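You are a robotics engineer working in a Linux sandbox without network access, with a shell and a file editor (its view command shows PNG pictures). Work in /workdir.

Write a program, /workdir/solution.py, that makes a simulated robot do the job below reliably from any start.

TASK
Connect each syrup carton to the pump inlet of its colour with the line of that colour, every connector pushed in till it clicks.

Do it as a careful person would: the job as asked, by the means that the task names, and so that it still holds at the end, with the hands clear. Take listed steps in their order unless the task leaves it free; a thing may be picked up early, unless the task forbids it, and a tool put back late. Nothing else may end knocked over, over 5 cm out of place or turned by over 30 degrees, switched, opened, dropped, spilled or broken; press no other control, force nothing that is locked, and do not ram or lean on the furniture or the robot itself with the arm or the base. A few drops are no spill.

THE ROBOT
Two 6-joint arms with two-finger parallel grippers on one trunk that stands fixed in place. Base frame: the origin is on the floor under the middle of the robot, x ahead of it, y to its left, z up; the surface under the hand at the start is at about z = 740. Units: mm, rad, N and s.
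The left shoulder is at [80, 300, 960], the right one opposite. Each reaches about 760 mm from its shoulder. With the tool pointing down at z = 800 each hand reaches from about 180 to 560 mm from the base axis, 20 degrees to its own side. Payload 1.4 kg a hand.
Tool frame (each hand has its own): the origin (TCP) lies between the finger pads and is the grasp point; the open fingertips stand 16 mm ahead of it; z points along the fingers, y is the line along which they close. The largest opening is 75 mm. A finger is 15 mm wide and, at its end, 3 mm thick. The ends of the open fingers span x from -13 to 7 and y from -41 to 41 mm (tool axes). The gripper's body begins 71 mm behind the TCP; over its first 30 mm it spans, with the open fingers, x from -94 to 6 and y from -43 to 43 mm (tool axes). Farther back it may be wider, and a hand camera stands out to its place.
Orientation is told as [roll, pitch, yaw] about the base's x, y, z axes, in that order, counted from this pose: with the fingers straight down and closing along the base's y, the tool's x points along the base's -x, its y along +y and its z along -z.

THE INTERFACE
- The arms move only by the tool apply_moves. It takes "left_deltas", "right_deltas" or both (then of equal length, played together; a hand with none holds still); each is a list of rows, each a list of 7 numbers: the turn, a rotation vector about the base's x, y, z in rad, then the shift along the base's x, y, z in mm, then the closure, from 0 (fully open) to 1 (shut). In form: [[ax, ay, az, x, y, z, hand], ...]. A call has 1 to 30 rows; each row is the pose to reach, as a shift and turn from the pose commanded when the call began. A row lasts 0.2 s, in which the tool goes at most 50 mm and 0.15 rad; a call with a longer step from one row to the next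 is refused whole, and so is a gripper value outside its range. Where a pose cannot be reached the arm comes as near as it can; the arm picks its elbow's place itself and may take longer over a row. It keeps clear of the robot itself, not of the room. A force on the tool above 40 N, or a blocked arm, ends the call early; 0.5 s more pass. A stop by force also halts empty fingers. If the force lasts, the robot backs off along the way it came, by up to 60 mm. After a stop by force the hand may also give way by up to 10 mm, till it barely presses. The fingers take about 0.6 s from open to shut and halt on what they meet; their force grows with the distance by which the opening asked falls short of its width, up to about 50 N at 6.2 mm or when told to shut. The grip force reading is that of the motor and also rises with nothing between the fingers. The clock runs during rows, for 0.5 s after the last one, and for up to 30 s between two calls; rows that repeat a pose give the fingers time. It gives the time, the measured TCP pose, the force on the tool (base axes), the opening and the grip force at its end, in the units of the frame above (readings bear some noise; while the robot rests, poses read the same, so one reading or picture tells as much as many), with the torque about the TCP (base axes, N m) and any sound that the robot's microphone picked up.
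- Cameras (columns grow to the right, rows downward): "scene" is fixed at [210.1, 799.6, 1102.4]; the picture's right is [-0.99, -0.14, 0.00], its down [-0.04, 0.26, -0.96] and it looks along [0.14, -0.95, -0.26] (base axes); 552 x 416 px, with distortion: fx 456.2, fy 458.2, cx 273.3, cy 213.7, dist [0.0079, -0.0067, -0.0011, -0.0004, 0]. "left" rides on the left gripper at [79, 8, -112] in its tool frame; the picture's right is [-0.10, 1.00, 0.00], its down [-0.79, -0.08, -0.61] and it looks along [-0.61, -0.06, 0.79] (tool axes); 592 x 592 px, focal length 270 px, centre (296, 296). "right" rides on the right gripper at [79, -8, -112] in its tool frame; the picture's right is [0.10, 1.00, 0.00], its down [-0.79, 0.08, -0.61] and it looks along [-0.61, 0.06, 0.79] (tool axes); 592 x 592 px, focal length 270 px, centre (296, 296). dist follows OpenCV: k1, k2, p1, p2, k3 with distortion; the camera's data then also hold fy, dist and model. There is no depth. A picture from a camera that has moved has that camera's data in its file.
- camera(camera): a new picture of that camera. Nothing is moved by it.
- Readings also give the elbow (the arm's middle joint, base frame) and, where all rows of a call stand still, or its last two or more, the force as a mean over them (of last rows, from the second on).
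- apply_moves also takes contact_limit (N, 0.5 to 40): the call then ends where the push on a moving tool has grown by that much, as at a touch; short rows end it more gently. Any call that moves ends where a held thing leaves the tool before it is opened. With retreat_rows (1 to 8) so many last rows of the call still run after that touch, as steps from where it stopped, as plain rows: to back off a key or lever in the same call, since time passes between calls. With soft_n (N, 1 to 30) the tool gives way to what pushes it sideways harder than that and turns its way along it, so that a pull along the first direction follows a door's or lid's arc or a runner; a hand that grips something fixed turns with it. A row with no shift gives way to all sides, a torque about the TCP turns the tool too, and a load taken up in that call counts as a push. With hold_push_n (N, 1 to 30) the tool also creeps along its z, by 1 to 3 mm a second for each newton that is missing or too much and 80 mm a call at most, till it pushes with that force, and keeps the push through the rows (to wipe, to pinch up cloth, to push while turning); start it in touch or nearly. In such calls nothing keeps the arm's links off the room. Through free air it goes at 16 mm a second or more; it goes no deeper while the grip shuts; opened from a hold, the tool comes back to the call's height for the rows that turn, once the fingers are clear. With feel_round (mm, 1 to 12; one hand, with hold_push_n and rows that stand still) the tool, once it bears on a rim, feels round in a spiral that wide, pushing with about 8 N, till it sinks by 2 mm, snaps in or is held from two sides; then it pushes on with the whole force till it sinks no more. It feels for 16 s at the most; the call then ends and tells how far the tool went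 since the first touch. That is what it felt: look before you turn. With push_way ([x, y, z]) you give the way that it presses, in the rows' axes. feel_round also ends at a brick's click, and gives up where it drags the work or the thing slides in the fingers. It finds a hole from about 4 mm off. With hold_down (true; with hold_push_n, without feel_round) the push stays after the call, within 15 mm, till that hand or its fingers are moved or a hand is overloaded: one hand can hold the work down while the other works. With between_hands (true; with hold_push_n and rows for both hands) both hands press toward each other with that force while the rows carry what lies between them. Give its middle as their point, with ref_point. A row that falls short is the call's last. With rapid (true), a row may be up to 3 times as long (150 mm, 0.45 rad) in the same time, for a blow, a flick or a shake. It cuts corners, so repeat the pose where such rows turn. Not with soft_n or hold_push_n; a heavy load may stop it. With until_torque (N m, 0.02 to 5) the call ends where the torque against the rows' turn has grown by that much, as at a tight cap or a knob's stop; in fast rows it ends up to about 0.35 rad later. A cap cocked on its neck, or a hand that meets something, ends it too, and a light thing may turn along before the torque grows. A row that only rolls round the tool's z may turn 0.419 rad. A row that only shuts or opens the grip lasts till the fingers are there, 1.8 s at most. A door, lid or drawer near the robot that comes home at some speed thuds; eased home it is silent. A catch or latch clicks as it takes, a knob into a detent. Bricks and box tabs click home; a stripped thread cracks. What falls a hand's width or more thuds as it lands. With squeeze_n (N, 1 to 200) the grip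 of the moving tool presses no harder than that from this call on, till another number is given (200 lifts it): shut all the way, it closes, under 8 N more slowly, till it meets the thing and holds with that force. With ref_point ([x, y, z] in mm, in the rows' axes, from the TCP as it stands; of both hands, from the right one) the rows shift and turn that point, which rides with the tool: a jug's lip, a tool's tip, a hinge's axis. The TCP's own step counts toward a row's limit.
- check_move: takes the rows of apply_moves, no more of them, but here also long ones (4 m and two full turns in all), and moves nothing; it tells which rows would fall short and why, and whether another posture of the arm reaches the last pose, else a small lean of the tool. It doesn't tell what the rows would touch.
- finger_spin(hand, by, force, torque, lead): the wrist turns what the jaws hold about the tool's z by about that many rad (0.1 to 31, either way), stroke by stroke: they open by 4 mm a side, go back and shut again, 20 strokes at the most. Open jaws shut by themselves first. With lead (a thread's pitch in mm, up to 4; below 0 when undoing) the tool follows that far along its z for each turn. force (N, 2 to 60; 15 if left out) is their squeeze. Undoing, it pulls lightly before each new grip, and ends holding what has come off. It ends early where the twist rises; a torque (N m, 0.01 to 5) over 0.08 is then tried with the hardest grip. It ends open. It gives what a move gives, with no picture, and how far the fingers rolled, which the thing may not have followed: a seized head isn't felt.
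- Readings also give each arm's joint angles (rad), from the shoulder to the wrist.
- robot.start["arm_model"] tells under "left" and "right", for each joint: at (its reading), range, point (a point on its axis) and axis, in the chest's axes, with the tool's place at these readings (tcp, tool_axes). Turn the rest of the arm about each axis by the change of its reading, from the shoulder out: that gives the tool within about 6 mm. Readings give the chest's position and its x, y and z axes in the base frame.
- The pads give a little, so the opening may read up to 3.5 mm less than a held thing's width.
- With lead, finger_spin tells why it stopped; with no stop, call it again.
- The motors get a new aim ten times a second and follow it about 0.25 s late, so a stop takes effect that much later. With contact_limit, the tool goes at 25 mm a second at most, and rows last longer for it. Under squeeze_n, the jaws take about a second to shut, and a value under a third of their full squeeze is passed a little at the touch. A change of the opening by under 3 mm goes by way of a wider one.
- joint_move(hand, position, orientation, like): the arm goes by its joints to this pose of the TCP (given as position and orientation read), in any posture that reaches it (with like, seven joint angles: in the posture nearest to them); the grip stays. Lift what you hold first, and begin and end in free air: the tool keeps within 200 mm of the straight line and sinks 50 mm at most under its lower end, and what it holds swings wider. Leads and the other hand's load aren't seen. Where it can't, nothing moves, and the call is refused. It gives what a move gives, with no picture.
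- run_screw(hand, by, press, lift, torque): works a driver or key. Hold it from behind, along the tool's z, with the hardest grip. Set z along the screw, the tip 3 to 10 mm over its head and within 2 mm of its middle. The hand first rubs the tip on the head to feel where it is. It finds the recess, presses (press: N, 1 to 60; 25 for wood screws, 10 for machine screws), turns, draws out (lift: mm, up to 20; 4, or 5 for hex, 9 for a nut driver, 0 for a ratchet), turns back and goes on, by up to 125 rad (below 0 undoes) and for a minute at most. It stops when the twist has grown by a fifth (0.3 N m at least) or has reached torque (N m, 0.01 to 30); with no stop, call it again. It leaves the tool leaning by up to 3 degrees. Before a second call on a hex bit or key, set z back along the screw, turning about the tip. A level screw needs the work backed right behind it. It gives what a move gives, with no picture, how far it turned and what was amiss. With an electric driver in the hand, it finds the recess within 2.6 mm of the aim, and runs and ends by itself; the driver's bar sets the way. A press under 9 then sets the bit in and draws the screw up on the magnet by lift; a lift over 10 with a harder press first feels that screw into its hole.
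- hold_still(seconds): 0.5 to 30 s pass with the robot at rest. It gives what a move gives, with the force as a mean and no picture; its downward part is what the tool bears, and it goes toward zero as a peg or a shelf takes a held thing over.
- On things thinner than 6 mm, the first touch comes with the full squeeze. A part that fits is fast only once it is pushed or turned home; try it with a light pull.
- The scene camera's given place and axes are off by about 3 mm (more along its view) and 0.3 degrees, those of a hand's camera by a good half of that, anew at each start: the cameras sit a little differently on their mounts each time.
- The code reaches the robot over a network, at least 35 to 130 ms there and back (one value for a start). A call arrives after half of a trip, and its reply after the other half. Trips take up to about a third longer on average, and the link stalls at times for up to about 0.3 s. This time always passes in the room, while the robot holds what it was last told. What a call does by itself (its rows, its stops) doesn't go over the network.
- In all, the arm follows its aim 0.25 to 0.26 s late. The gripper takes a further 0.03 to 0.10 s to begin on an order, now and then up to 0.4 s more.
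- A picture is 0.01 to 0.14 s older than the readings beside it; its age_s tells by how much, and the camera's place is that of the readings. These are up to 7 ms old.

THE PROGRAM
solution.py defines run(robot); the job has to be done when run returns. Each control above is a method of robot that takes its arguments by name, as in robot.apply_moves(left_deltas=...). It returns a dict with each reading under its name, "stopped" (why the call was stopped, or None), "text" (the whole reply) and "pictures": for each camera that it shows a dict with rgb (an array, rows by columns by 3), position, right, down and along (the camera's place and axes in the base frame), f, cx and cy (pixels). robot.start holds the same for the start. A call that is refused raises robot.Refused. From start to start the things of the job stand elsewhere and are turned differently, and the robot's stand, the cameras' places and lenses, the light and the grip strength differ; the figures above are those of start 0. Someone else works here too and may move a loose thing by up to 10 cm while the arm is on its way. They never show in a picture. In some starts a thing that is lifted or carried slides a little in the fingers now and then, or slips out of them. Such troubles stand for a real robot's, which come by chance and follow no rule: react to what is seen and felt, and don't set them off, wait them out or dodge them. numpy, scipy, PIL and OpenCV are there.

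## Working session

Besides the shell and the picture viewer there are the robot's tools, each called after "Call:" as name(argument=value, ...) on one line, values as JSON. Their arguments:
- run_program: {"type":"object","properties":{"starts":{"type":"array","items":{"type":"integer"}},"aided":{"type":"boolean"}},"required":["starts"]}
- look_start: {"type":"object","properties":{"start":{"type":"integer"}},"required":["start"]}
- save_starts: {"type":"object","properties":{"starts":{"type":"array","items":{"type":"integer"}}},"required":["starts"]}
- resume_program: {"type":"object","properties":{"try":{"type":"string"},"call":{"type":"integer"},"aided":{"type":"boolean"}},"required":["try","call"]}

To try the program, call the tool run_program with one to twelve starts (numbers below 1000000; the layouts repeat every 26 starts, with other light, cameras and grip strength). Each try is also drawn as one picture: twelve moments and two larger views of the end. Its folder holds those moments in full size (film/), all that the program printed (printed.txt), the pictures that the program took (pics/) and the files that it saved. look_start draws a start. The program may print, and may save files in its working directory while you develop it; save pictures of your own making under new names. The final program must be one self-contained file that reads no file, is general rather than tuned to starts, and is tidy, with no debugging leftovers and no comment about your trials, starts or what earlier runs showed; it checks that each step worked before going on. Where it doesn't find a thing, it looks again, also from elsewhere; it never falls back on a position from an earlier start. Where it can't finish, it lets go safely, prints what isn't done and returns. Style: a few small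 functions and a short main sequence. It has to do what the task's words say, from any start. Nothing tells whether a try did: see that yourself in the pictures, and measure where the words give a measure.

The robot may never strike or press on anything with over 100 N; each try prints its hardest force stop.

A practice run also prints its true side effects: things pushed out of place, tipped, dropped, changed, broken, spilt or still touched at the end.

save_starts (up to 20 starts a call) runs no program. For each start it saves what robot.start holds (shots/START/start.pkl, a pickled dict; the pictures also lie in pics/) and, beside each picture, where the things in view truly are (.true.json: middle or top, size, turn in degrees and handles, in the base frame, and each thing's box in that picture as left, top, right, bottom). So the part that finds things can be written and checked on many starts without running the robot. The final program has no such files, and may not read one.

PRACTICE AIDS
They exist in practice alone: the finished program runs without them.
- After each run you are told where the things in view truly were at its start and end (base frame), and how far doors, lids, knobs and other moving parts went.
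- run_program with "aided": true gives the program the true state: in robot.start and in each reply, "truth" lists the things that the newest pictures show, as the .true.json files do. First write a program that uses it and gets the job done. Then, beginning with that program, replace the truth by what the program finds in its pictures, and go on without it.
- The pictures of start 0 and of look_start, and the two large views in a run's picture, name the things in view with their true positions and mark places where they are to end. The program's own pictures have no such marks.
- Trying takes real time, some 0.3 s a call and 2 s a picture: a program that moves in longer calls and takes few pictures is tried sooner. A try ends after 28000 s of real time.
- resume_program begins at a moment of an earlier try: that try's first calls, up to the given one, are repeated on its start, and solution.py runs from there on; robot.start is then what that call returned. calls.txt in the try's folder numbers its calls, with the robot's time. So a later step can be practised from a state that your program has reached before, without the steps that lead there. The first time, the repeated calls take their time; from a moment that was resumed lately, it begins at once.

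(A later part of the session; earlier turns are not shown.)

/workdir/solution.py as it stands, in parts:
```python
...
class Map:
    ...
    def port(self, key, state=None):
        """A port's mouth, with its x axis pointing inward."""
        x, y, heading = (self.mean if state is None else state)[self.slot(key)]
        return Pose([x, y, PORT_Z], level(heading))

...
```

View /workdir/runs/038_start243/film.png

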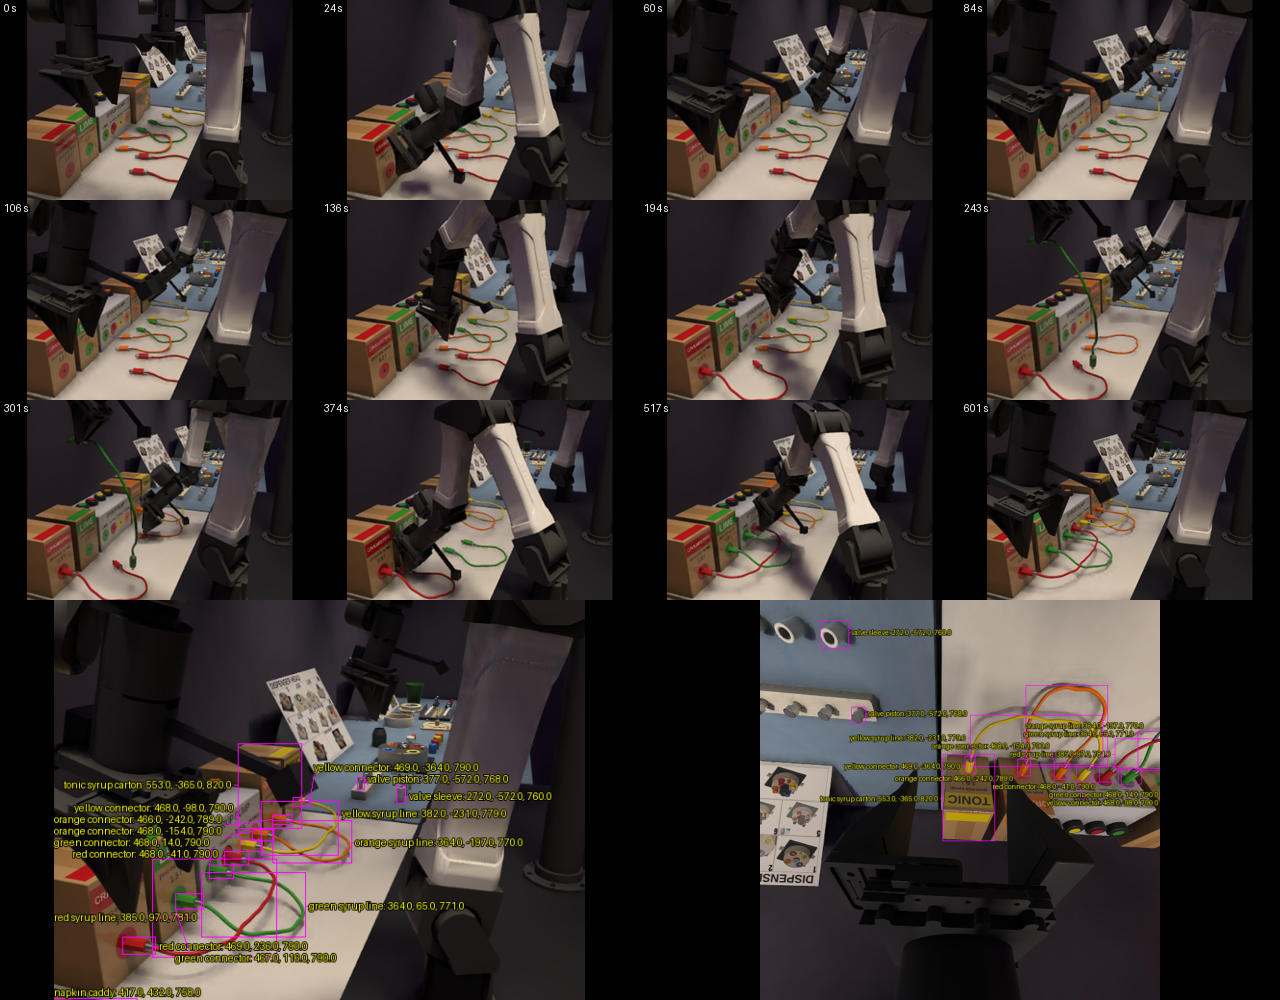

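```bash
cd /workdir && ls dev | tr '\n' ' '; echo; tail -22 runs/038_start243/calls.txt; tail -12 runs/038_start240/calls.txt; tail -12 runs/038_start244/calls.txt; sed -n '520,1391p' solution.py
```

```text
ba0.py base0.py base1.py build.sh data.py e30.py e31.py e32.py e33.py e34.py e35.py exp1.py exp10.py exp11.py exp2.py exp3.py exp4.py exp5.py exp6.py exp7.py exp8.py exp9.py final.sh findset.pkl held.py heldset.pkl hook.py kin.py lay.py mont.py p1_021.py p1_028.py p1_036.py p1_037.py p1_see.py p2_019.py p2_022.py p2_024.py p2_025.py p2_028.py p2_arm.py p2_old.py p3_019.py p3_021.py p3_022.py p3_024.py p3_025.py p3_028.py p3_033.py p3_036.py p3_037.py p3_job.py p3_old.py solution_033.py solution_038.py sum.sh t1.py t10.py t11.py t12.py t13.py t14.py t15.py t16.py t17.py t18.py t19.py t2.py t20.py t21.py t22.py t23.py t24.py t25.py t26.py t27.py t28.py t29.py t3.py t30.py t31.py t32.py t33.py t34.py t35.py t36.py t37.py t4.py t5.py t6.py t7.py t8.py t9.py tail.py vis0.py vis1.py vw.py 
361 566.6 s camera
362 568.9 s apply_moves
363 570.5 s apply_moves
364 572.1 s apply_moves
365 572.2 s camera
366 573.9 s apply_moves
367 575.5 s apply_moves
368 577.1 s apply_moves
369 578.6 s apply_moves
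370 581.2 s apply_moves
371 584.2 s apply_moves
372 585.4 s apply_moves
373 586.6 s apply_moves
374 588.5 s apply_moves
375 590.7 s apply_moves
376 590.8 s camera
377 593.0 s apply_moves
378 593.0 s camera
379 595.8 s apply_moves
380 598.1 s apply_moves
381 598.2 s camera
382 600.5 s apply_moves
319 498.4 s apply_moves
320 499.6 s apply_moves
321 500.7 s apply_moves
322 502.3 s apply_moves
323 504.4 s apply_moves
324 504.5 s camera
325 506.6 s apply_moves
326 506.6 s camera
327 509.7 s apply_moves
328 511.7 s apply_moves
329 511.7 s camera
330 514.0 s apply_moves
320 494.3 s apply_moves
321 495.5 s apply_moves
322 496.7 s apply_moves
323 498.5 s apply_moves
324 500.7 s apply_moves
325 500.7 s camera
326 503.2 s apply_moves
327 505.8 s apply_moves
328 505.9 s camera
329 508.1 s apply_moves
330 508.2 s camera
331 510.1 s apply_moves

        lift = np.vstack([to_twist, np.eye(len(state))[self.slot(disc['key'])]])
        values = lift @ state
        base = error(values)
        return base, np.transpose([(error(values + step) - base) / 1e-4 for step in 1e-4 * np.eye(9)]) @ lift

    def surprise(self, disc, side, faults, tool, mount):
        """By how many standard deviations a disc is off its expected place in the picture."""
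        size = len(self.mean)
        to_twist = np.zeros((6, size))
        to_twist[:, self.slot(side)] = faults
        error, slope = self.linearise(disc, tool, mount, to_twist, self.mean)
        error, slope = np.r_[error[:2], error[2:].mean()], np.vstack([slope[:2], slope[2:].mean(0)])
        doubt = slope @ self.cov @ slope.T + np.diag([16.0, 16.0, 0.2])
        return np.sqrt(error @ np.linalg.solve(doubt, error))

    def observe(self, side, faults, tool, mount, discs):
        """Sorts out false discs, notices moved cartons and ports that have lost their connector, then updates."""
        kept, calibrated = [], np.trace(self.cov[self.slot(side), self.slot(side)]) < 18
        for disc in discs:
            key = disc['key']
            if abs(disc['place'][2] - PORT_Z) > (12 if calibrated else 45):
                continue
            if self.sightings[key] and self.surprise(disc, side, faults, tool, mount) > 4:
                if key[1] == 'pump':
                    continue
                self.sightings[key] = 0
                self.loosen(key, 80)
            self.plugged.discard(key)
            kept.append(disc)
        return self.update(side, faults, tool, mount, kept)


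# ---------------------------------------------------------------- the arms

TILT = np.radians(48)           # the hand leans forward: its body clears the cartons, its camera the counter
STIFFNESS = np.array([80, 80, 80, 10, 10, 10]) * 1e3    # of each joint, N mm per rad
FRICTION = np.array([9, 28, 20, 19, 19, 14]) * 1e-3     # by how much a moving joint trails its command, rad
FINGERTIP = np.array([7.0, 0.0, 16.0])
STAND = 200.0                   # the least x at which a hand's camera is clear of the robot's stand


class Setback(Exception):
    """A step did not work."""


class DeadEnd(Setback):
    """A step did not work, and will not until something has changed."""


def hand_axes(heading, tilt=TILT):
    return level(heading) @ turn([0, -tilt, 0]) @ DOWN


def read_pose(reply, side):
    axes = Rotation.from_euler('xyz', reply[side + '_orientation']).as_matrix() @ DOWN
    return Pose(reply[side + '_position'], axes)


def between(start, end, step=40.0, swing=0.12):
    """Evenly spaced poses after start, up to end."""
    twist = end - start
    count = int(max(1, np.ceil(np.linalg.norm(twist[:3]) / step), np.ceil(np.linalg.norm(twist[3:]) / swing)))
    return [start + twist * k / count for k in range(1, count + 1)]


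class Arm:
    """One arm, moved and read in the frame of the map."""

    def __init__(self, robot, side, world):
        self.robot, self.side, self.world = robot, side, world
        self.sign = 1 if side == 'left' else -1
        self.chain, self.reply = Chain(robot.start, side), robot.start
        self.aim = read_pose(robot.start, side)
        self.mount = self.aim.inverse() @ camera_pose(robot.start['pictures'][side])
        self.lag, self.way = np.array([-FRICTION, FRICTION]), np.zeros(6)
        self.closure, self.white, self.clicked = 0.0, None, False
        self.held, self.colour = None, None     # pose in the tool's axes and colour of the connector in the hand
        self.entry, self.partner = 0.0, None    # the y at which the hand came down for that connector; the other arm

    def reading(self, name):
        return np.array(self.reply[f'{self.side}_{name}'])

    @property
    def joints(self):
        return self.reading('joint angles')[JOINTS]

    def error(self, joints):
        return self.chain.faults(joints) @ self.world.mean[self.world.slot(self.side)]

    @property
    def pose(self):
        return self.chain.forward(self.joints)[0] + self.error(self.joints)

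    def joints_for(self, pose, near=None):
        joints = self.joints if near is None else near
        for _ in range(3):
            joints = self.chain.solve(pose + -self.error(joints), joints)
        return joints

    def room(self, pose):
        """How far, in rad, the joints stay from their stops at a pose; below zero if it is out of reach."""
        joints = self.chain.home
        for point in between(self.chain.tool, pose, 120, 0.4):
            joints = self.chain.solve(point, joints)
        joints = self.joints_for(pose, joints)
        tool = self.chain.forward(joints)[0]
        if np.linalg.norm(tool + self.error(joints) - pose) > 1 or (tool @ self.mount).p[0] < STAND:
            return -1.0
        return min((joints - self.chain.limits[:, 0]).min(), (self.chain.limits[:, 1] - joints).min())

    def note(self, reply, aim):
        """Keeps a move's reply; a stop sets the commanded pose of both arms to the measured one."""
        self.aim = aim
        self.clicked |= bool(re.search(r'heard:.*(snap|click)', reply['text']))
        for arm in (self, self.partner):
            arm.reply = reply
            if reply['stopped']:
                arm.aim = read_pose(reply, arm.side)

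    def send(self, commands):
        """Commands the joint angles row by row; gives False if the robot stopped early or fell short."""
        aims = []
        for joints in commands:
            aims += between(aims[-1] if aims else self.aim, self.chain.forward(joints)[0], 48, 0.145)
        for first in range(0, len(aims), 30):
            rows = [[*map(float, np.roll(aim - self.aim, 3)), self.closure] for aim in aims[first:first + 30]]
            self.note(self.robot.apply_moves(**{self.side + '_deltas': rows}), aims[first + len(rows) - 1])
            stopped, short = self.reply['stopped'], 'out of reach' in self.reply['text']
            if short and not stopped:
                self.realign()
            if self.held and self.reading('opening') < 10:
                raise Setback(f'the {self.colour} connector slipped out of the {self.side} hand')
            if stopped or short:
                return False
        return True

    def realign(self):
        """After a move that fell short the commanded pose is unknown: commands one nearby outright."""
        here = self.aim = read_pose(self.reply, self.side)
        for shift in ([10, 0, 25], [0, self.sign * 25, 10], [-10, 0, -5]):
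            try:
                reply = self.robot.joint_move(
                    hand=self.side, position=(here.p + shift).tolist(), like=self.reading('joint angles').tolist(),
                    orientation=Rotation.from_matrix(here.R @ DOWN).as_euler('xyz').tolist())
                return self.note(reply, here.shifted(shift))
            except self.robot.Refused:
                continue

    def trail(self, way):
        """By how much the joints trail their command while each moves that way, from -1 to 1."""
        return self.lag.mean(0) + way * (self.lag[1] - self.lag[0]) / 2

    def lean(self, force, point):
        """The change of command by which a point of the tool presses with that force."""
        tool, jacobian = self.chain.forward(self.joints)
        return jacobian.T @ np.r_[force, np.cross(tool.R @ point, force)] / STIFFNESS

    def press(self, poses, forces, point):
        """Commands pose after pose, with a point of the tool pressing with force after force."""
        self.send([self.joints_for(pose) + self.trail(0) + self.lean(force, point) for pose, force in zip(poses, forces)])

    def follow(self, path, learn=True, bias=0.0):
        """Leads the joints along a path, making up for their friction, and learns that friction."""
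        commands, runs, last = [], np.zeros(6), self.joints
        for joints in path:
            step, last = joints - last, joints
            self.way = np.clip(self.way + step / 0.002, -1, 1)
            runs = np.where(runs * step < 0, step, runs + step)
            commands.append(joints + self.trail(self.way) + bias)
        arrived = self.send(commands + commands[-1:])
        if arrived and learn:
            for joint in np.nonzero(np.abs(runs) > 0.012)[0]:
                self.lag[int(runs[joint] > 0), joint] += 0.6 * np.clip(last[joint] - self.joints[joint], -0.015, 0.015)
            self.lag = np.clip(self.lag, np.outer([-3, -0.7], FRICTION), np.outer([0.7, 3], FRICTION))
        return arrived

    def route(self, *poses, step=40.0):
        path, start = [self.joints], self.pose
        for pose in poses:
            for point in between(start, pose, step):
                path.append(self.joints_for(point, path[-1]))
            start = pose
        return path[1:]

    def go(self, *poses, step=40.0, learn=True):
        return self.follow(self.route(*poses, step=step), learn)

    def settle(self, pose, onward, tolerance):
        """Comes to rest in line with a pose, by short run-ups of all joints in the onward direction; gives the miss."""
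        joints = self.joints_for(pose)
        run_up = 0.02 * np.sign(self.joints_for(pose.shifted(onward), joints) - joints)
        path, lag = self.route(pose)[:-1], self.lag.copy()
        for allowed in np.linspace(1, 2, 6) * tolerance:
            self.follow(path + [joints - run_up, joints - run_up, joints - run_up / 2, joints])
            path, miss = [], np.linalg.norm(np.cross(self.pose.p - pose.p, onward))
            if miss < allowed:
                return miss
        self.lag = lag      # what held the hand was not friction
        return miss

    def bear(self, *poses):
        """Goes through the poses, leaning on a hose that is in the way; gives that lean."""
        bias = np.zeros(6)
        for pose in poses:
            for _ in range(4):
                arrived = self.follow(self.route(pose, step=8), False, bias)
                if not arrived or np.linalg.norm(self.reading('contact_force')) > 18:
                    return 0 * bias
                if np.linalg.norm(self.pose.p - pose.p) < 3.2:
                    break
                bias += np.clip(0.7 * (self.joints_for(pose) - self.joints), -0.03, 0.03)
        return bias

    def touch_down(self, pose, bias=0.0):
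        """Lowers the fingertips onto the counter."""
        path = self.route(pose.shifted(5 * UP), step=7)[:-1] + [self.joints_for(pose.shifted(up * UP)) for up in (5, 3, 1.5, 0)]
        if self.follow(path, False, bias):
            self.send([path[-1] + self.trail(self.way) + bias + self.lean(-UP, FINGERTIP)] * 2)

    def grip(self, opening):
        self.closure = float(np.clip(1 - opening / 75, 0, 1))
        for _ in range(3):
            self.note(self.robot.apply_moves(**{self.side + '_deltas': [[0, 0, 0, 0, 0, 0, self.closure]] * 2}), self.aim)
            if not self.reply['stopped']:
                break

    def look(self):
        """Takes a picture, improves the map with the ports in it, and gives it as a View."""
        picture = self.robot.camera(camera=self.side)['pictures'][self.side]
        tool, joints = self.chain.forward(self.joints)[0], self.joints
        view = View(picture, self.pose @ self.mount, self.white)
        if self.white is None:
            self.white = view.white
        view.discs = find_discs(view, self.world.face())
        view.pose = self.world.observe(self.side, self.chain.faults(joints), tool, self.mount, view.discs)
        view.tool = view.pose @ self.mount.inverse()
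        return view


# ---------------------------------------------------------------- looking about

GAP = 36.0                      # opening with which a connector is taken and let go
CARRY = TABLE + 100             # height at which a held connector clears the plugged ones
HANG = TABLE + 390              # height at which a line hangs clear of the counter
AHEAD = np.array([1.0, 0.0, 0.0])
HAND = np.array([[x, side * y, z] for side in (-1, 1)       # corners of the fingers, the gripper's body and its camera
                 for x, y, z in ((-13, 22, 16), (-106, 43, -71), (-106, 43, -101), (105, 35, -112))])


def far_end(key):
    """The port at the other end of the line."""
    return key[0], 'pump' if key[1] == 'carton' else 'carton'


def span(world, key):
    """How far a port is to the left of its far end."""
    return world.port(key).p[1] - world.port(far_end(key)).p[1]


def front(world, y=None):
    """The x of the foremost face, near y or anywhere."""
    ports = [world.port(key) for key in PORTS[4:] if world.sightings[key]]
    return min([world.face()] + [port.p[0] - 50 * abs(np.sin(port.heading)) for port in ports
                                 if y is None or abs(port.p[1] - y) < 55])


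def drawn_back(world, pose, height):
    """The pose at a safe height and distance from the cartons and the pump."""
    reach = max(pose.points(HAND)[:, 0]) + 45 - front(world)
    return pose.shifted([-max(reach, 0), 0, max(height - pose.p[2], 0)])


def travel(arm, goal):
    """Moves the empty hand over the lines."""
    start = arm.pose
    if np.linalg.norm((goal - start)[:3]) > 15:
        stops = [drawn_back(arm.world, pose, TABLE + 130) for pose in (start, goal)]
< truncated lines 326-573 >
... 60) * (stance[1] == TILT))
    raise Setback(f'the {key[0]} connector could not be laid within reach')


def hang(arm, y):
    """Lifts the held line clear of the counter and takes it to y."""
    _, start, height = arm.pose.p
    stops = ((start, max(height, TABLE + 210)), (arm.sign * max(arm.sign * start, 50), HANG), (y, HANG))
    arm.go(*[Pose([410, y, z], hand_axes(0)) for y, z in stops], step=25)


def land(arm, free, held):
    """Lowers a hanging line, drawing it back so that its free end topples at one y; the hand ends at the other."""
    face, y, raised = front(arm.world), (free + 2 * held) / 3, hand_axes(0, 1.01)
    x = next((x for x in np.arange(face, 400, -10) if arm.room(Pose([x, y, HANG - 10], raised)) > 0.02), 400)
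    arm.go(Pose([x, y, HANG - 10], raised), step=20)
    arm.note(arm.robot.hold_still(seconds=3), arm.aim)      # the swinging dies down
    arm.go(Pose([x - 40, y, HANG - 60], raised), Pose([max(x - 90, 360), y, TABLE + 250], raised),
           Pose([face - 105, (y + held) / 2, TABLE + 180], hand_axes(0)), Pose([face - 105, held, TABLE + 120], hand_axes(0)), step=20)
    arm.world.lines[arm.colour] = free


def spread(arms, arm):
    """Lays a held line out before the pump; lifts it again if its free end is not seen to lie well."""
    world = arm.world
    for _ in range(3):
        hang(arm, world.middle() + arm.sign * 275)
        land(call_up(arms, arm), world.middle(), world.middle() + arm.sign * 90)
        if any(end.p[0] > world.face() - 175 and abs(end.heading) < 0.9 and abs(end.p[1] - world.middle()) < 60
               for end, _ in loose_ends(arm.look(), arm.colour, world)):
            break
    put_down(arm, world.middle() + arm.sign * 90)


# ---------------------------------------------------------------- plugging in

# Where the tip is aimed in turn, in mm toward the arm's own side and up: on touching, it slides the other way.
SPOTS = [(0.0, 0.7), (0.0, -1.0), (1.5, 2.2), (-2.0, 1.0), (0.0, -3.0), (0.0, 5.0)]
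# The ever harder pushes: force in N, and how far the connector is waggled, in rad.
PUSHES = [(19, 0.0), (27, 0.0), (30, 0.035), (33, 0.05)]


def tip_in(arm, port):
    """The place of the held connector's tip in a port's axes."""
    return (port.inverse() @ arm.pose @ arm.held).points([TIP, 0, 0])


def presenting(arm, port, tip, skew=0.0):
    """The hand's pose that has the connector in line with a port, its tip at that place in the port's axes."""
    tilt = np.arctan2(arm.held.R[2, 0], -arm.held.R[2, 2])
    excess = tilt - np.clip(tilt, TILT - 0.03, TILT + 0.04)
    return port @ Pose(tip, turn([0, excess, skew])) @ Pose([-TIP, 0, 0], NEUTRAL) @ arm.held.inverse()


def look_at_held(arm):
    """Takes a picture and notes how the connector now sits in the fingers."""
    view = arm.look()
    connector, clarity = fit_held(view, view.tool @ arm.held)
    if clarity > 0.5:
        arm.held = view.tool.inverse() @ connector


def sight_port(arm, key):
    """Carries the connector before its port and looks at the mouth through the fingers; gives the port's pose."""
    world = arm.world
    long, second = abs(span(world, key)) > 200, far_end(key) in world.plugged
    side = np.sign(span(world, key)) * (1 if long and not second else -1)
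    way = CARRY + 50 * (long and second and abs(arm.entry - world.port(key).p[1]) > 150)
    for aside, height in ((45, CARRY), (60, CARRY), (20, CARRY + 40)):
        over = presenting(arm, world.port(key), [-40, side * aside, 0])
        if abs(over.p[1] - arm.pose.p[1]) > 70:
            carry(arm, drawn_back(world, arm.pose, way), drawn_back(world, over, way))
        carry(arm, drawn_back(world, over, height))
        look_at_held(arm)
        port = world.port(key)
        peek = presenting(arm, port, [-28, -2.5 * arm.sign, -14])
        arm.go(drawn_back(world, peek, CARRY), peek.shifted(-8 * port.R[:, 0]), step=20)
        if arm.settle(peek, port.R[:, 0], 3) > 8:
            raise Setback(f'the {arm.colour} line holds the hand back')
        view = arm.look()
        port = find_hole(view, world.port(key), key[0])
        if port:
            return arm.pose @ view.tool.inverse() @ port
    raise Setback(f'the {key[0]} port of the {key[1]} was not seen')


def advance(arm, port, aim):
    """Moves the tip straight ahead till something holds it; gives how deep it then is."""
    for depth in (3, 7, 11, 15):
        arm.follow(arm.route(presenting(arm, port, [depth, *aim]), step=2.5), learn=False)
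        if tip_in(arm, port)[0] < depth - 2:
            return tip_in(arm, port)[0]
    arm.go(presenting(arm, port, [-15, *aim]), step=8, learn=False)
    raise Setback(f'the {arm.colour} connector does not reach its port')


def touch_port(arm, port, spot):
    """Sets the tip lightly against the port; a touch that comes early tells that the connector stands farther out."""
    aim = [(arm.sign * 300 - port.p[1]) / 300 + arm.sign * (spot[0] + 0.4), spot[1]]
    for _ in range(2):
        miss = arm.settle(presenting(arm, port, [-7, *aim]), port.R[:, 0], 1.0)
        depth = tip_in(arm, port)[0]
        if depth > -10:
            if miss > 7:
                break
            depth = advance(arm, port, aim)
            if depth > -5:
                return
        arm.held = arm.held @ Pose(-depth * AHEAD, NEUTRAL)
        arm.go(presenting(arm, port, [-15, *aim]), step=8, learn=False)
    raise Setback(f'the {arm.colour} line holds the hand back')


def push(arm, port, forces, lead, waggle=0.0):
    """Pushes the tip along a port with one force after the other; gives how far it went."""
    start = tip_in(arm, port)
    poses = [presenting(arm, port, start + lead * AHEAD, waggle * (force > 20) * (-1) ** (k // 2)) for k, force in enumerate(forces)]
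    forces = [port.R @ [force, 0, 0.005 * force * max(force - 18, 0)] for force in forces]
    arm.press(poses, forces, arm.held.points([TIP, 0, 0]))
    return tip_in(arm, port)[0] - start[0]


def push_home(arm, port, inside=False):
    """Pushes ever harder till the connector clicks; gives up early if the tip has not sunk in."""
    arm.clicked, sunk = False, 0.0
    for force, waggle in PUSHES:
        sunk += push(arm, port, [force - 10, force - 5] + [force] * (7 if waggle else 4) + [8, 7], 2.5, waggle)
        if arm.clicked or (force > 20 and sunk < 5.5 and not inside):
            break
    push(arm, port, (0, 0), -2)
    return arm.clicked


def withdraw(arm, port):
    """Draws the tip back too lightly to drag a carton along; tells whether it came free."""
    for _ in range(4):
        push(arm, port, (-3, -5, -5, -5), -4)
        if tip_in(arm, port)[0] < -6:
            arm.go(presenting(arm, port, [min(tip_in(arm, port)[0] - 8, -15), 0, 0]), step=8, learn=False)
            return True
    return False


def reseat(arm, port, depth):
    """Takes a fresh hold of a connector that sticks so deep in its port, and pushes it home."""
    arm.held, arm.clicked = None, False
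    arm.grip(GAP - 6)
    connector = port @ Pose([depth - 1 - TIP, 0, 0], NEUTRAL)
    pose = grasp_pose(connector, PORT_Z - TABLE - FLAT - 1)
    arm.settle(pose, port.R[:, 0], 1.5)
    arm.grip(0)
    if arm.reading('opening') > 13.5:
        arm.held = arm.pose.inverse() @ connector
        push_home(arm, port, inside=True)


def leave(arm, key):
    """Lets go of a connector in its port and notes whether it has clicked."""
    world = arm.world
    world.plugged.add(key)
    world.jammed = world.jammed - {key} if arm.clicked else world.jammed | {key}
    let_go(arm)


def plug(arm, key):
    """Pushes the held connector into its port till it clicks, and lets go."""
    world = arm.world
    for spot in SPOTS:
        port = sight_port(arm, key)
        touch_port(arm, port, spot)
        if not push_home(arm, port):
            if withdraw(arm, port):
                continue
        depth = tip_in(arm, port)[0]
        world.place(key, port.shifted(port.R[:, 0] * (depth - (13 if arm.clicked else 7))))
        world.lines[key[0]] = port.p[1] - 90 * np.sign(span(world, key))
        for _ in range(2):
            if not arm.clicked:
                reseat(arm, port, depth)
        return leave(arm, key)
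    raise Setback(f'the {key[0]} connector did not go into the {key[1]}')


# ---------------------------------------------------------------- the job

def attempt(arms, step, tries=4):
    """Runs a step; after a setback lays down what it has picked up and begins afresh."""
    free = [arm for arm in arms if not arm.held]
    for _ in range(tries):
        try:
            return step()
        except Setback as setback:
            print(setback)
            for arm in free:
                if arm.held:
                    release(arm)
            if isinstance(setback, DeadEnd):
                return


def release(arm):
    """Lays down the connector, if the hand still has it."""
    try:
        if arm.reading('opening') >= 10:
            tethered = any(colour == arm.colour for colour, _ in arm.world.plugged)
            put_down(arm, arm.entry if tethered else arm.pose.p[1])
    except Setback as setback:
        print(setback)
    if arm.held:
        let_go(arm)


def connect(arms, key):
    if key not in arms[0].world.plugged:
        attempt(arms, lambda: plug(fetch(arms, key), key))


def connect_outer(arms, key):
    """Plugs an outer carton; its line is first drawn outward from among the others if it lies far in."""
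    world = arms[0].world
    y, out = world.port(key).p[1], np.sign(span(world, key))
    ends = find_ends(arms, key[0])
    arm = fetch(arms, key, ends)
    if min(out * (end.p[1] - y) for end in ends) < -90:
        carry(arm, Pose([front(world) - 75, y + out * 85, CARRY], hand_axes(0)))
    plug(arm, key)


def lay_aside(arms, key, inner):
    """Hooks an outer line's free tip behind the inner carton's corner, or it would spring in under the inner line."""
    world = arms[0].world
    out = np.sign(span(world, key))
    corner = world.port(inner) @ Pose([0, out * CARTON / 2, TABLE + FLAT - PORT_Z], NEUTRAL)
    for _ in range(2):
        ends = find_ends(arms, key[0])
        x, y, _ = ends[0].p - corner.p
        if x > -95 and out * y > -12:
            return
        arm = fetch(arms, far_end(key), ends, arms[int(out < 0)])
        above, before, *hooked = (presenting(arm, corner, [x, out * y, z])
                                  for x, y, z in ((-40, 12, 60), (-10, 11, 5), (5, 11, 5), (6, 1, 4), (6, 1, -1)))
        carry(arm, above)
        arm.settle(before, AHEAD, 2)
        arm.go(*hooked[:-1], step=3, learn=False)
        arm.touch_down(hooked[-1])
        world.lines[key[0]] = corner.p[1]
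        let_go(arm)


def start_line(arms, key):
    """Plugs in the first end of an inner line; one whose other end is not on the counter is laid out afresh."""
    ends = find_ends(arms, key[0])
    if len(ends) < 2 and not any(arm.held for arm in arms):
        spread(arms, fetch(arms, key, ends, arms[int(span(arms[0].world, key) < 0)]))
        ends = None
    plug(fetch(arms, key, ends), key)


def connect_inner(arms, key):
    """Plugs in both ends of the line of a carton next to the pump."""
    world = arms[0].world
    outer = max(PORTS[4:], key=lambda other: world.port(other).p[1] * span(world, key))
    if not world.plugged & {key, far_end(key)}:
        if outer in world.plugged and far_end(outer) not in world.plugged:
            attempt(arms, lambda: lay_aside(arms, outer, key))
        attempt(arms, lambda: start_line(arms, key))
    connect(arms, key)
    connect(arms, far_end(key))


def swap_order(arms, keys):
    """Which of two lines is lifted: one that needs both arms to get at, else the one on top, else the less crowded."""
    world, ranks = arms[0].world, {}
    view = look_from(nearest(arms, world.middle()), world.face() - 170, world.middle(), TABLE + 230, 0.35)
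    for key, other in (keys, keys[::-1]):
        connector = end_for(world, key, find_ends(arms, key[0]))
        easy = can_stand(arms[int(span(world, key) < 0)], grasp_pose(connector, 0, stances(connector)[0]))
        cuts = [pieces(view, key[0], other[0], connector.points([-back, 0, 0]), reach) for back, reach in ((45, 55), (110, 130))]
        ranks[key] = easy, sum(max(count, 1) for count in cuts), -min(*room_beside(view, connector, key[0]), 30)
    return sorted(keys, key=ranks.get)


def swap(arms, keys):
    """Two lines lie before each other's cartons: one hangs in a hand while the other is plugged in."""
    world = arms[0].world
    if world.plugged & set(keys):
        return
    lifted, dragged = swap_order(arms, keys)
    arm = fetch(arms, lifted, by=arms[int(span(world, lifted) < 0)])
    hang(arm, world.middle() + arm.sign * 275)
    connect_inner(arms, dragged)
    spread(arms, arm)


def connect_all(arms):
    """The outer cartons first, then the inner lines, and last the outer lines over them to the pump."""
    world = arms[0].world
    cartons = sorted(PORTS[4:], key=lambda key: world.port(key).p[1])
    outer, inner = cartons[::-3], cartons[1:3] if world.middle() < 0 else cartons[2:0:-1]
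    world.lines = {key[0]: world.middle() + y for key, y in zip(cartons, (-240, 80, -70, 230))}
    for key in cartons[::-1]:
        square(arms, key)
    for key in outer[::-1]:
        attempt(arms, lambda: connect_outer(arms, key))
    attempt(arms, lambda: swap(arms, inner))
    for key in inner:
        connect_inner(arms, key)
    for key in outer:
        connect(arms, far_end(key))


def mend(arms, key):
    """Goes back to a connector that sticks in its port without having clicked, or that may have worked loose."""
    world = arms[0].world
    port, jammed = world.port(key), key in world.jammed
    arm = nearest(arms, port.p[1])
    arm.closure, arm.colour = 1 - GAP / 75, key[0]
    travel(arm, grasp_pose(port @ Pose([-35, 0, 0], NEUTRAL), 80))
    reseat(arm, port, 7 if jammed else 10)
    arm.clicked |= not jammed
    world.knocked.discard(key)
    leave(arm, key)


def run(robot):
    world = Map()
    arms = [Arm(robot, side, world) for side in ('left', 'right')]
    arms[0].partner, arms[1].partner = arms[::-1]
    try:
        survey(arms)
        connect_all(arms)
        for _ in range(2):
            inspect(arms)
            if len(world.plugged - world.jammed - world.knocked) == len(PORTS):
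                break
            for key in PORTS[::-1]:
                if key in world.plugged & (world.jammed | world.knocked):
                    attempt(arms, lambda: mend(arms, key))
                connect(arms, key)
    except (Setback, robot.Refused) as setback:
        print(setback)
    for arm in arms:
        if arm.held:
            release(arm)
        park(arm)
    missing = [f'{colour} line to the {owner}' for colour, owner in PORTS if (colour, owner) not in world.plugged - world.jammed]
    print('Not done: ' + ', '.join(missing) if missing else 'All eight connectors clicked in.')
```

```bash
cd /workdir && cat > dev/probe_depth.py <<'EOF'
import numpy as np
N={'cranberry':'red','lime':'green','orange':'orange','tonic':'yellow'}
def run(robot):
    seen={}
    def add(r):
        for t in r.get('truth') or []:
            seen[(t['name'],round(t['centre'][1]/20))]=t
    for shift in (0,90,90):
        if shift:
            robot.apply_moves(right_deltas=[[0,0,0,-20*k/3,shift*k/3,0,0] for k in (1,2,3,3)],left_deltas=[[0,0,0,-20*k/3,-shift*k/6,0,0] for k in (1,2,3,3)])
        for c in ('left','right','scene'):
            add(robot.camera(camera=c))
    T=list(seen.values())
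    for k,c in N.items():
        for b in [t for t in T if t['name']==k+' syrup carton'][:1]:
            a=np.radians(b['yaw']+90); ax=np.array([np.cos(a),np.sin(a),0]); port=np.array(b['centre'])-70*ax
            for t in T:
                if t['name']==c+' connector' and abs(t['centre'][1]-port[1])<10:
                    print(c,b['centre'],t['centre'],round(float((np.array(t['centre'])-port)@ax),1))
EOF
cp dev/probe_depth.py solution.py
```

```text
(no output)
```

Call:
resume_program(try="038_start243", call=382, aided=true)

```text
start 243: the program ran to its end; ended at 604 s after 11 calls; force stops 0; side effects: none; picture: runs/039_start243/film.png
truly, at the start (base frame, mm): red syrup line middle [227.0, 54.0, 743.0]; red connector middle [322.0, 117.0, 748.0], turned 102.0 degrees; red connector middle [339.0, 34.0, 748.0], turned 102.0 degrees; green syrup line middle [308.0, -155.0, 744.0]; green connector middle [417.0, -141.0, 749.0], turned 73.0 degrees; green connector middle [402.0, -226.0, 748.0], turned 74.0 degrees; orange syrup line middle [338.0, -69.0, 746.0]; orange connector middle [450.0, -69.0, 748.0], turned 112.0 degrees; orange connector middle [421.0, 9.0, 748.0], turned 112.0 degrees; yellow syrup line middle [254.0, -323.0, 744.0]; yellow connector middle [345.0, -391.0, 748.0], turned 75.0 degrees; yellow connector middle [367.0, -310.0, 748.0], turned 75.0 degrees; cranberry syrup carton middle [539.0, 231.0, 820.0], turned -86.0 degrees; napkin caddy middle [417.0, 432.0, 758.0], turned -90.0 degrees; orange syrup carton middle [538.0, -246.0, 820.0], turned -86.0 degrees; lime syrup carton middle [552.0, 113.0, 820.0], turned -90.0 degrees
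truly, at the end (base frame, mm): red syrup line middle [385.0, 97.0, 781.0]; red connector middle [469.0, 236.0, 790.0], turned 93.0 degrees; red connector middle [468.0, -41.0, 790.0], turned 89.0 degrees; green syrup line middle [364.0, 65.0, 771.0]; green connector middle [467.0, 116.0, 790.0], turned 90.0 degrees; green connector middle [468.0, 14.0, 790.0], turned 90.0 degrees; orange syrup line middle [364.0, -197.0, 770.0]; orange connector middle [466.0, -242.0, 789.0], turned 90.0 degrees; orange connector middle [468.0, -154.0, 790.0], turned 89.0 degrees; yellow syrup line middle [382.0, -231.0, 779.0]; yellow connector middle [469.0, -364.0, 790.0], turned 88.0 degrees; yellow connector middle [468.0, -98.0, 790.0], turned 92.0 degrees; napkin caddy middle [417.0, 432.0, 758.0], turned -90.0 degrees; orange syrup carton middle [550.0, -242.0, 820.0], turned -90.0 degrees; cranberry syrup carton middle [552.0, 237.0, 820.0], turned -90.0 degrees; tonic syrup carton middle [553.0, -365.0, 820.0], turned -90.0 degrees
red [552.0, 237.0, 820.0] [469.0, 236.0, 790.0] -13.0
orange [550.0, -242.0, 820.0] [466.0, -242.0, 789.0] -14.0
yellow [553.0, -365.0, 820.0] [469.0, -364.0, 790.0] -14.0
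```

Call:
resume_program(try="038_start240", call=330, aided=true)

```text
start 240: the program ran to its end; ended at 517 s after 11 calls; force stops 0; side effects: none; picture: runs/040_start240/film.png
truly, at the start (base frame, mm): red syrup line middle [258.0, 183.0, 743.0]; red connector middle [336.0, 260.0, 748.0], turned 112.0 degrees; red connector middle [373.0, 191.0, 749.0], turned 114.0 degrees; green syrup line middle [291.0, -34.0, 744.0]; green connector middle [403.0, -15.0, 748.0], turned 78.0 degrees; green connector middle [385.0, -98.0, 748.0], turned 78.0 degrees; orange syrup line middle [350.0, 166.0, 744.0]; orange connector middle [432.0, 88.0, 748.0], turned 69.0 degrees; orange connector middle [463.0, 166.0, 748.0], turned 68.0 degrees; yellow syrup line middle [357.0, -255.0, 744.0]; yellow connector middle [469.0, -277.0, 748.0], turned 101.0 degrees; yellow connector middle [454.0, -194.0, 748.0], turned 101.0 degrees; valve sleeve middle [322.0, -522.0, 760.0], turned 90.0 degrees; valve sleeve middle [322.0, -577.0, 760.0], turned 90.0 degrees; valve piston middle [427.0, -522.0, 768.0], turned 90.0 degrees; valve sleeve middle [322.0, -632.0, 760.0], turned 90.0 degrees
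truly, at the end (base frame, mm): red syrup line middle [431.0, 140.0, 780.0]; red connector middle [519.0, 274.0, 790.0], turned 94.0 degrees; red connector middle [518.0, 8.0, 790.0], turned 89.0 degrees; green syrup line middle [415.0, 112.0, 771.0]; green connector middle [519.0, 160.0, 790.0], turned 90.0 degrees; green connector middle [518.0, 64.0, 790.0], turned 90.0 degrees; orange syrup line middle [414.0, -152.0, 769.0]; orange connector middle [517.0, -204.0, 789.0], turned 89.0 degrees; orange connector middle [518.0, -104.0, 789.0], turned 89.0 degrees; yellow syrup line middle [432.0, -182.0, 779.0]; yellow connector middle [519.0, -314.0, 790.0], turned 88.0 degrees; yellow connector middle [518.0, -49.0, 790.0], turned 91.0 degrees; napkin caddy middle [467.0, 482.0, 758.0], turned -90.0 degrees; cranberry syrup carton middle [603.0, 275.0, 820.0], turned -90.0 degrees; orange syrup carton middle [601.0, -204.0, 820.0], turned -89.0 degrees; tonic syrup carton middle [603.0, -315.0, 820.0], turned -90.0 degrees
red [603.0, 275.0, 820.0] [519.0, 274.0, 790.0] -14.0
orange [601.0, -204.0, 820.0] [517.0, -204.0, 789.0] -14.0
yellow [603.0, -315.0, 820.0] [519.0, -314.0, 790.0] -14.0
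```

Call:
resume_program(try="038_start244", call=331, aided=true)

```text
start 244: the program ran to its end; ended at 514 s after 11 calls; force stops 2, the hardest at 40 N; side effects: none; picture: runs/041_start244/film.png
truly, at the start (base frame, mm): red syrup line middle [373.0, 408.0, 744.0]; red connector middle [485.0, 390.0, 748.0], turned 59.0 degrees; red connector middle [442.0, 318.0, 748.0], turned 59.0 degrees; green syrup line middle [361.0, 19.0, 748.0]; green connector middle [450.0, 87.0, 748.0], turned 105.0 degrees; green connector middle [475.0, 6.0, 748.0], turned 105.0 degrees; orange syrup line middle [330.0, 147.0, 745.0]; orange connector middle [442.0, 124.0, 750.0], turned 101.0 degrees; orange connector middle [425.0, 218.0, 748.0], turned 105.0 degrees; yellow syrup line middle [318.0, -228.0, 744.0]; yellow connector middle [428.0, -199.0, 748.0], turned 126.0 degrees; yellow connector middle [379.0, -131.0, 748.0], turned 126.0 degrees; valve piston middle [427.0, -422.0, 768.0], turned 90.0 degrees; valve sleeve middle [322.0, -422.0, 760.0], turned 90.0 degrees; valve piston middle [427.0, -477.0, 768.0], turned 90.0 degrees; tonic syrup carton middle [584.0, -212.0, 820.0], turned -90.0 degrees
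truly, at the end (base frame, mm): red syrup line middle [434.0, 245.0, 780.0]; red connector middle [519.0, 383.0, 790.0], turned 94.0 degrees; red connector middle [518.0, 109.0, 790.0], turned 88.0 degrees; green syrup line middle [415.0, 211.0, 770.0]; green connector middle [519.0, 257.0, 790.0], turned 90.0 degrees; green connector middle [518.0, 164.0, 789.0], turned 89.0 degrees; orange syrup line middle [414.0, -51.0, 770.0]; orange connector middle [518.0, -99.0, 790.0], turned 89.0 degrees; orange connector middle [518.0, -4.0, 790.0], turned 90.0 degrees; yellow syrup line middle [430.0, -80.0, 779.0]; yellow connector middle [517.0, -213.0, 790.0], turned 87.0 degrees; yellow connector middle [518.0, 51.0, 790.0], turned 92.0 degrees; valve sleeve middle [322.0, -422.0, 760.0], turned 90.0 degrees; valve piston middle [427.0, -422.0, 768.0], turned 90.0 degrees; valve sleeve middle [322.0, -477.0, 760.0], turned 90.0 degrees; tonic syrup carton middle [601.0, -214.0, 820.0], turned -90.0 degrees
yellow [601.0, -214.0, 820.0] [517.0, -213.0, 790.0] -14.0
```

```bash
cd /workdir && cp dev/solution_038.py solution.py && cmp solution.py runs/038_start243/solution.py && echo restored
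```

```text
restored
```

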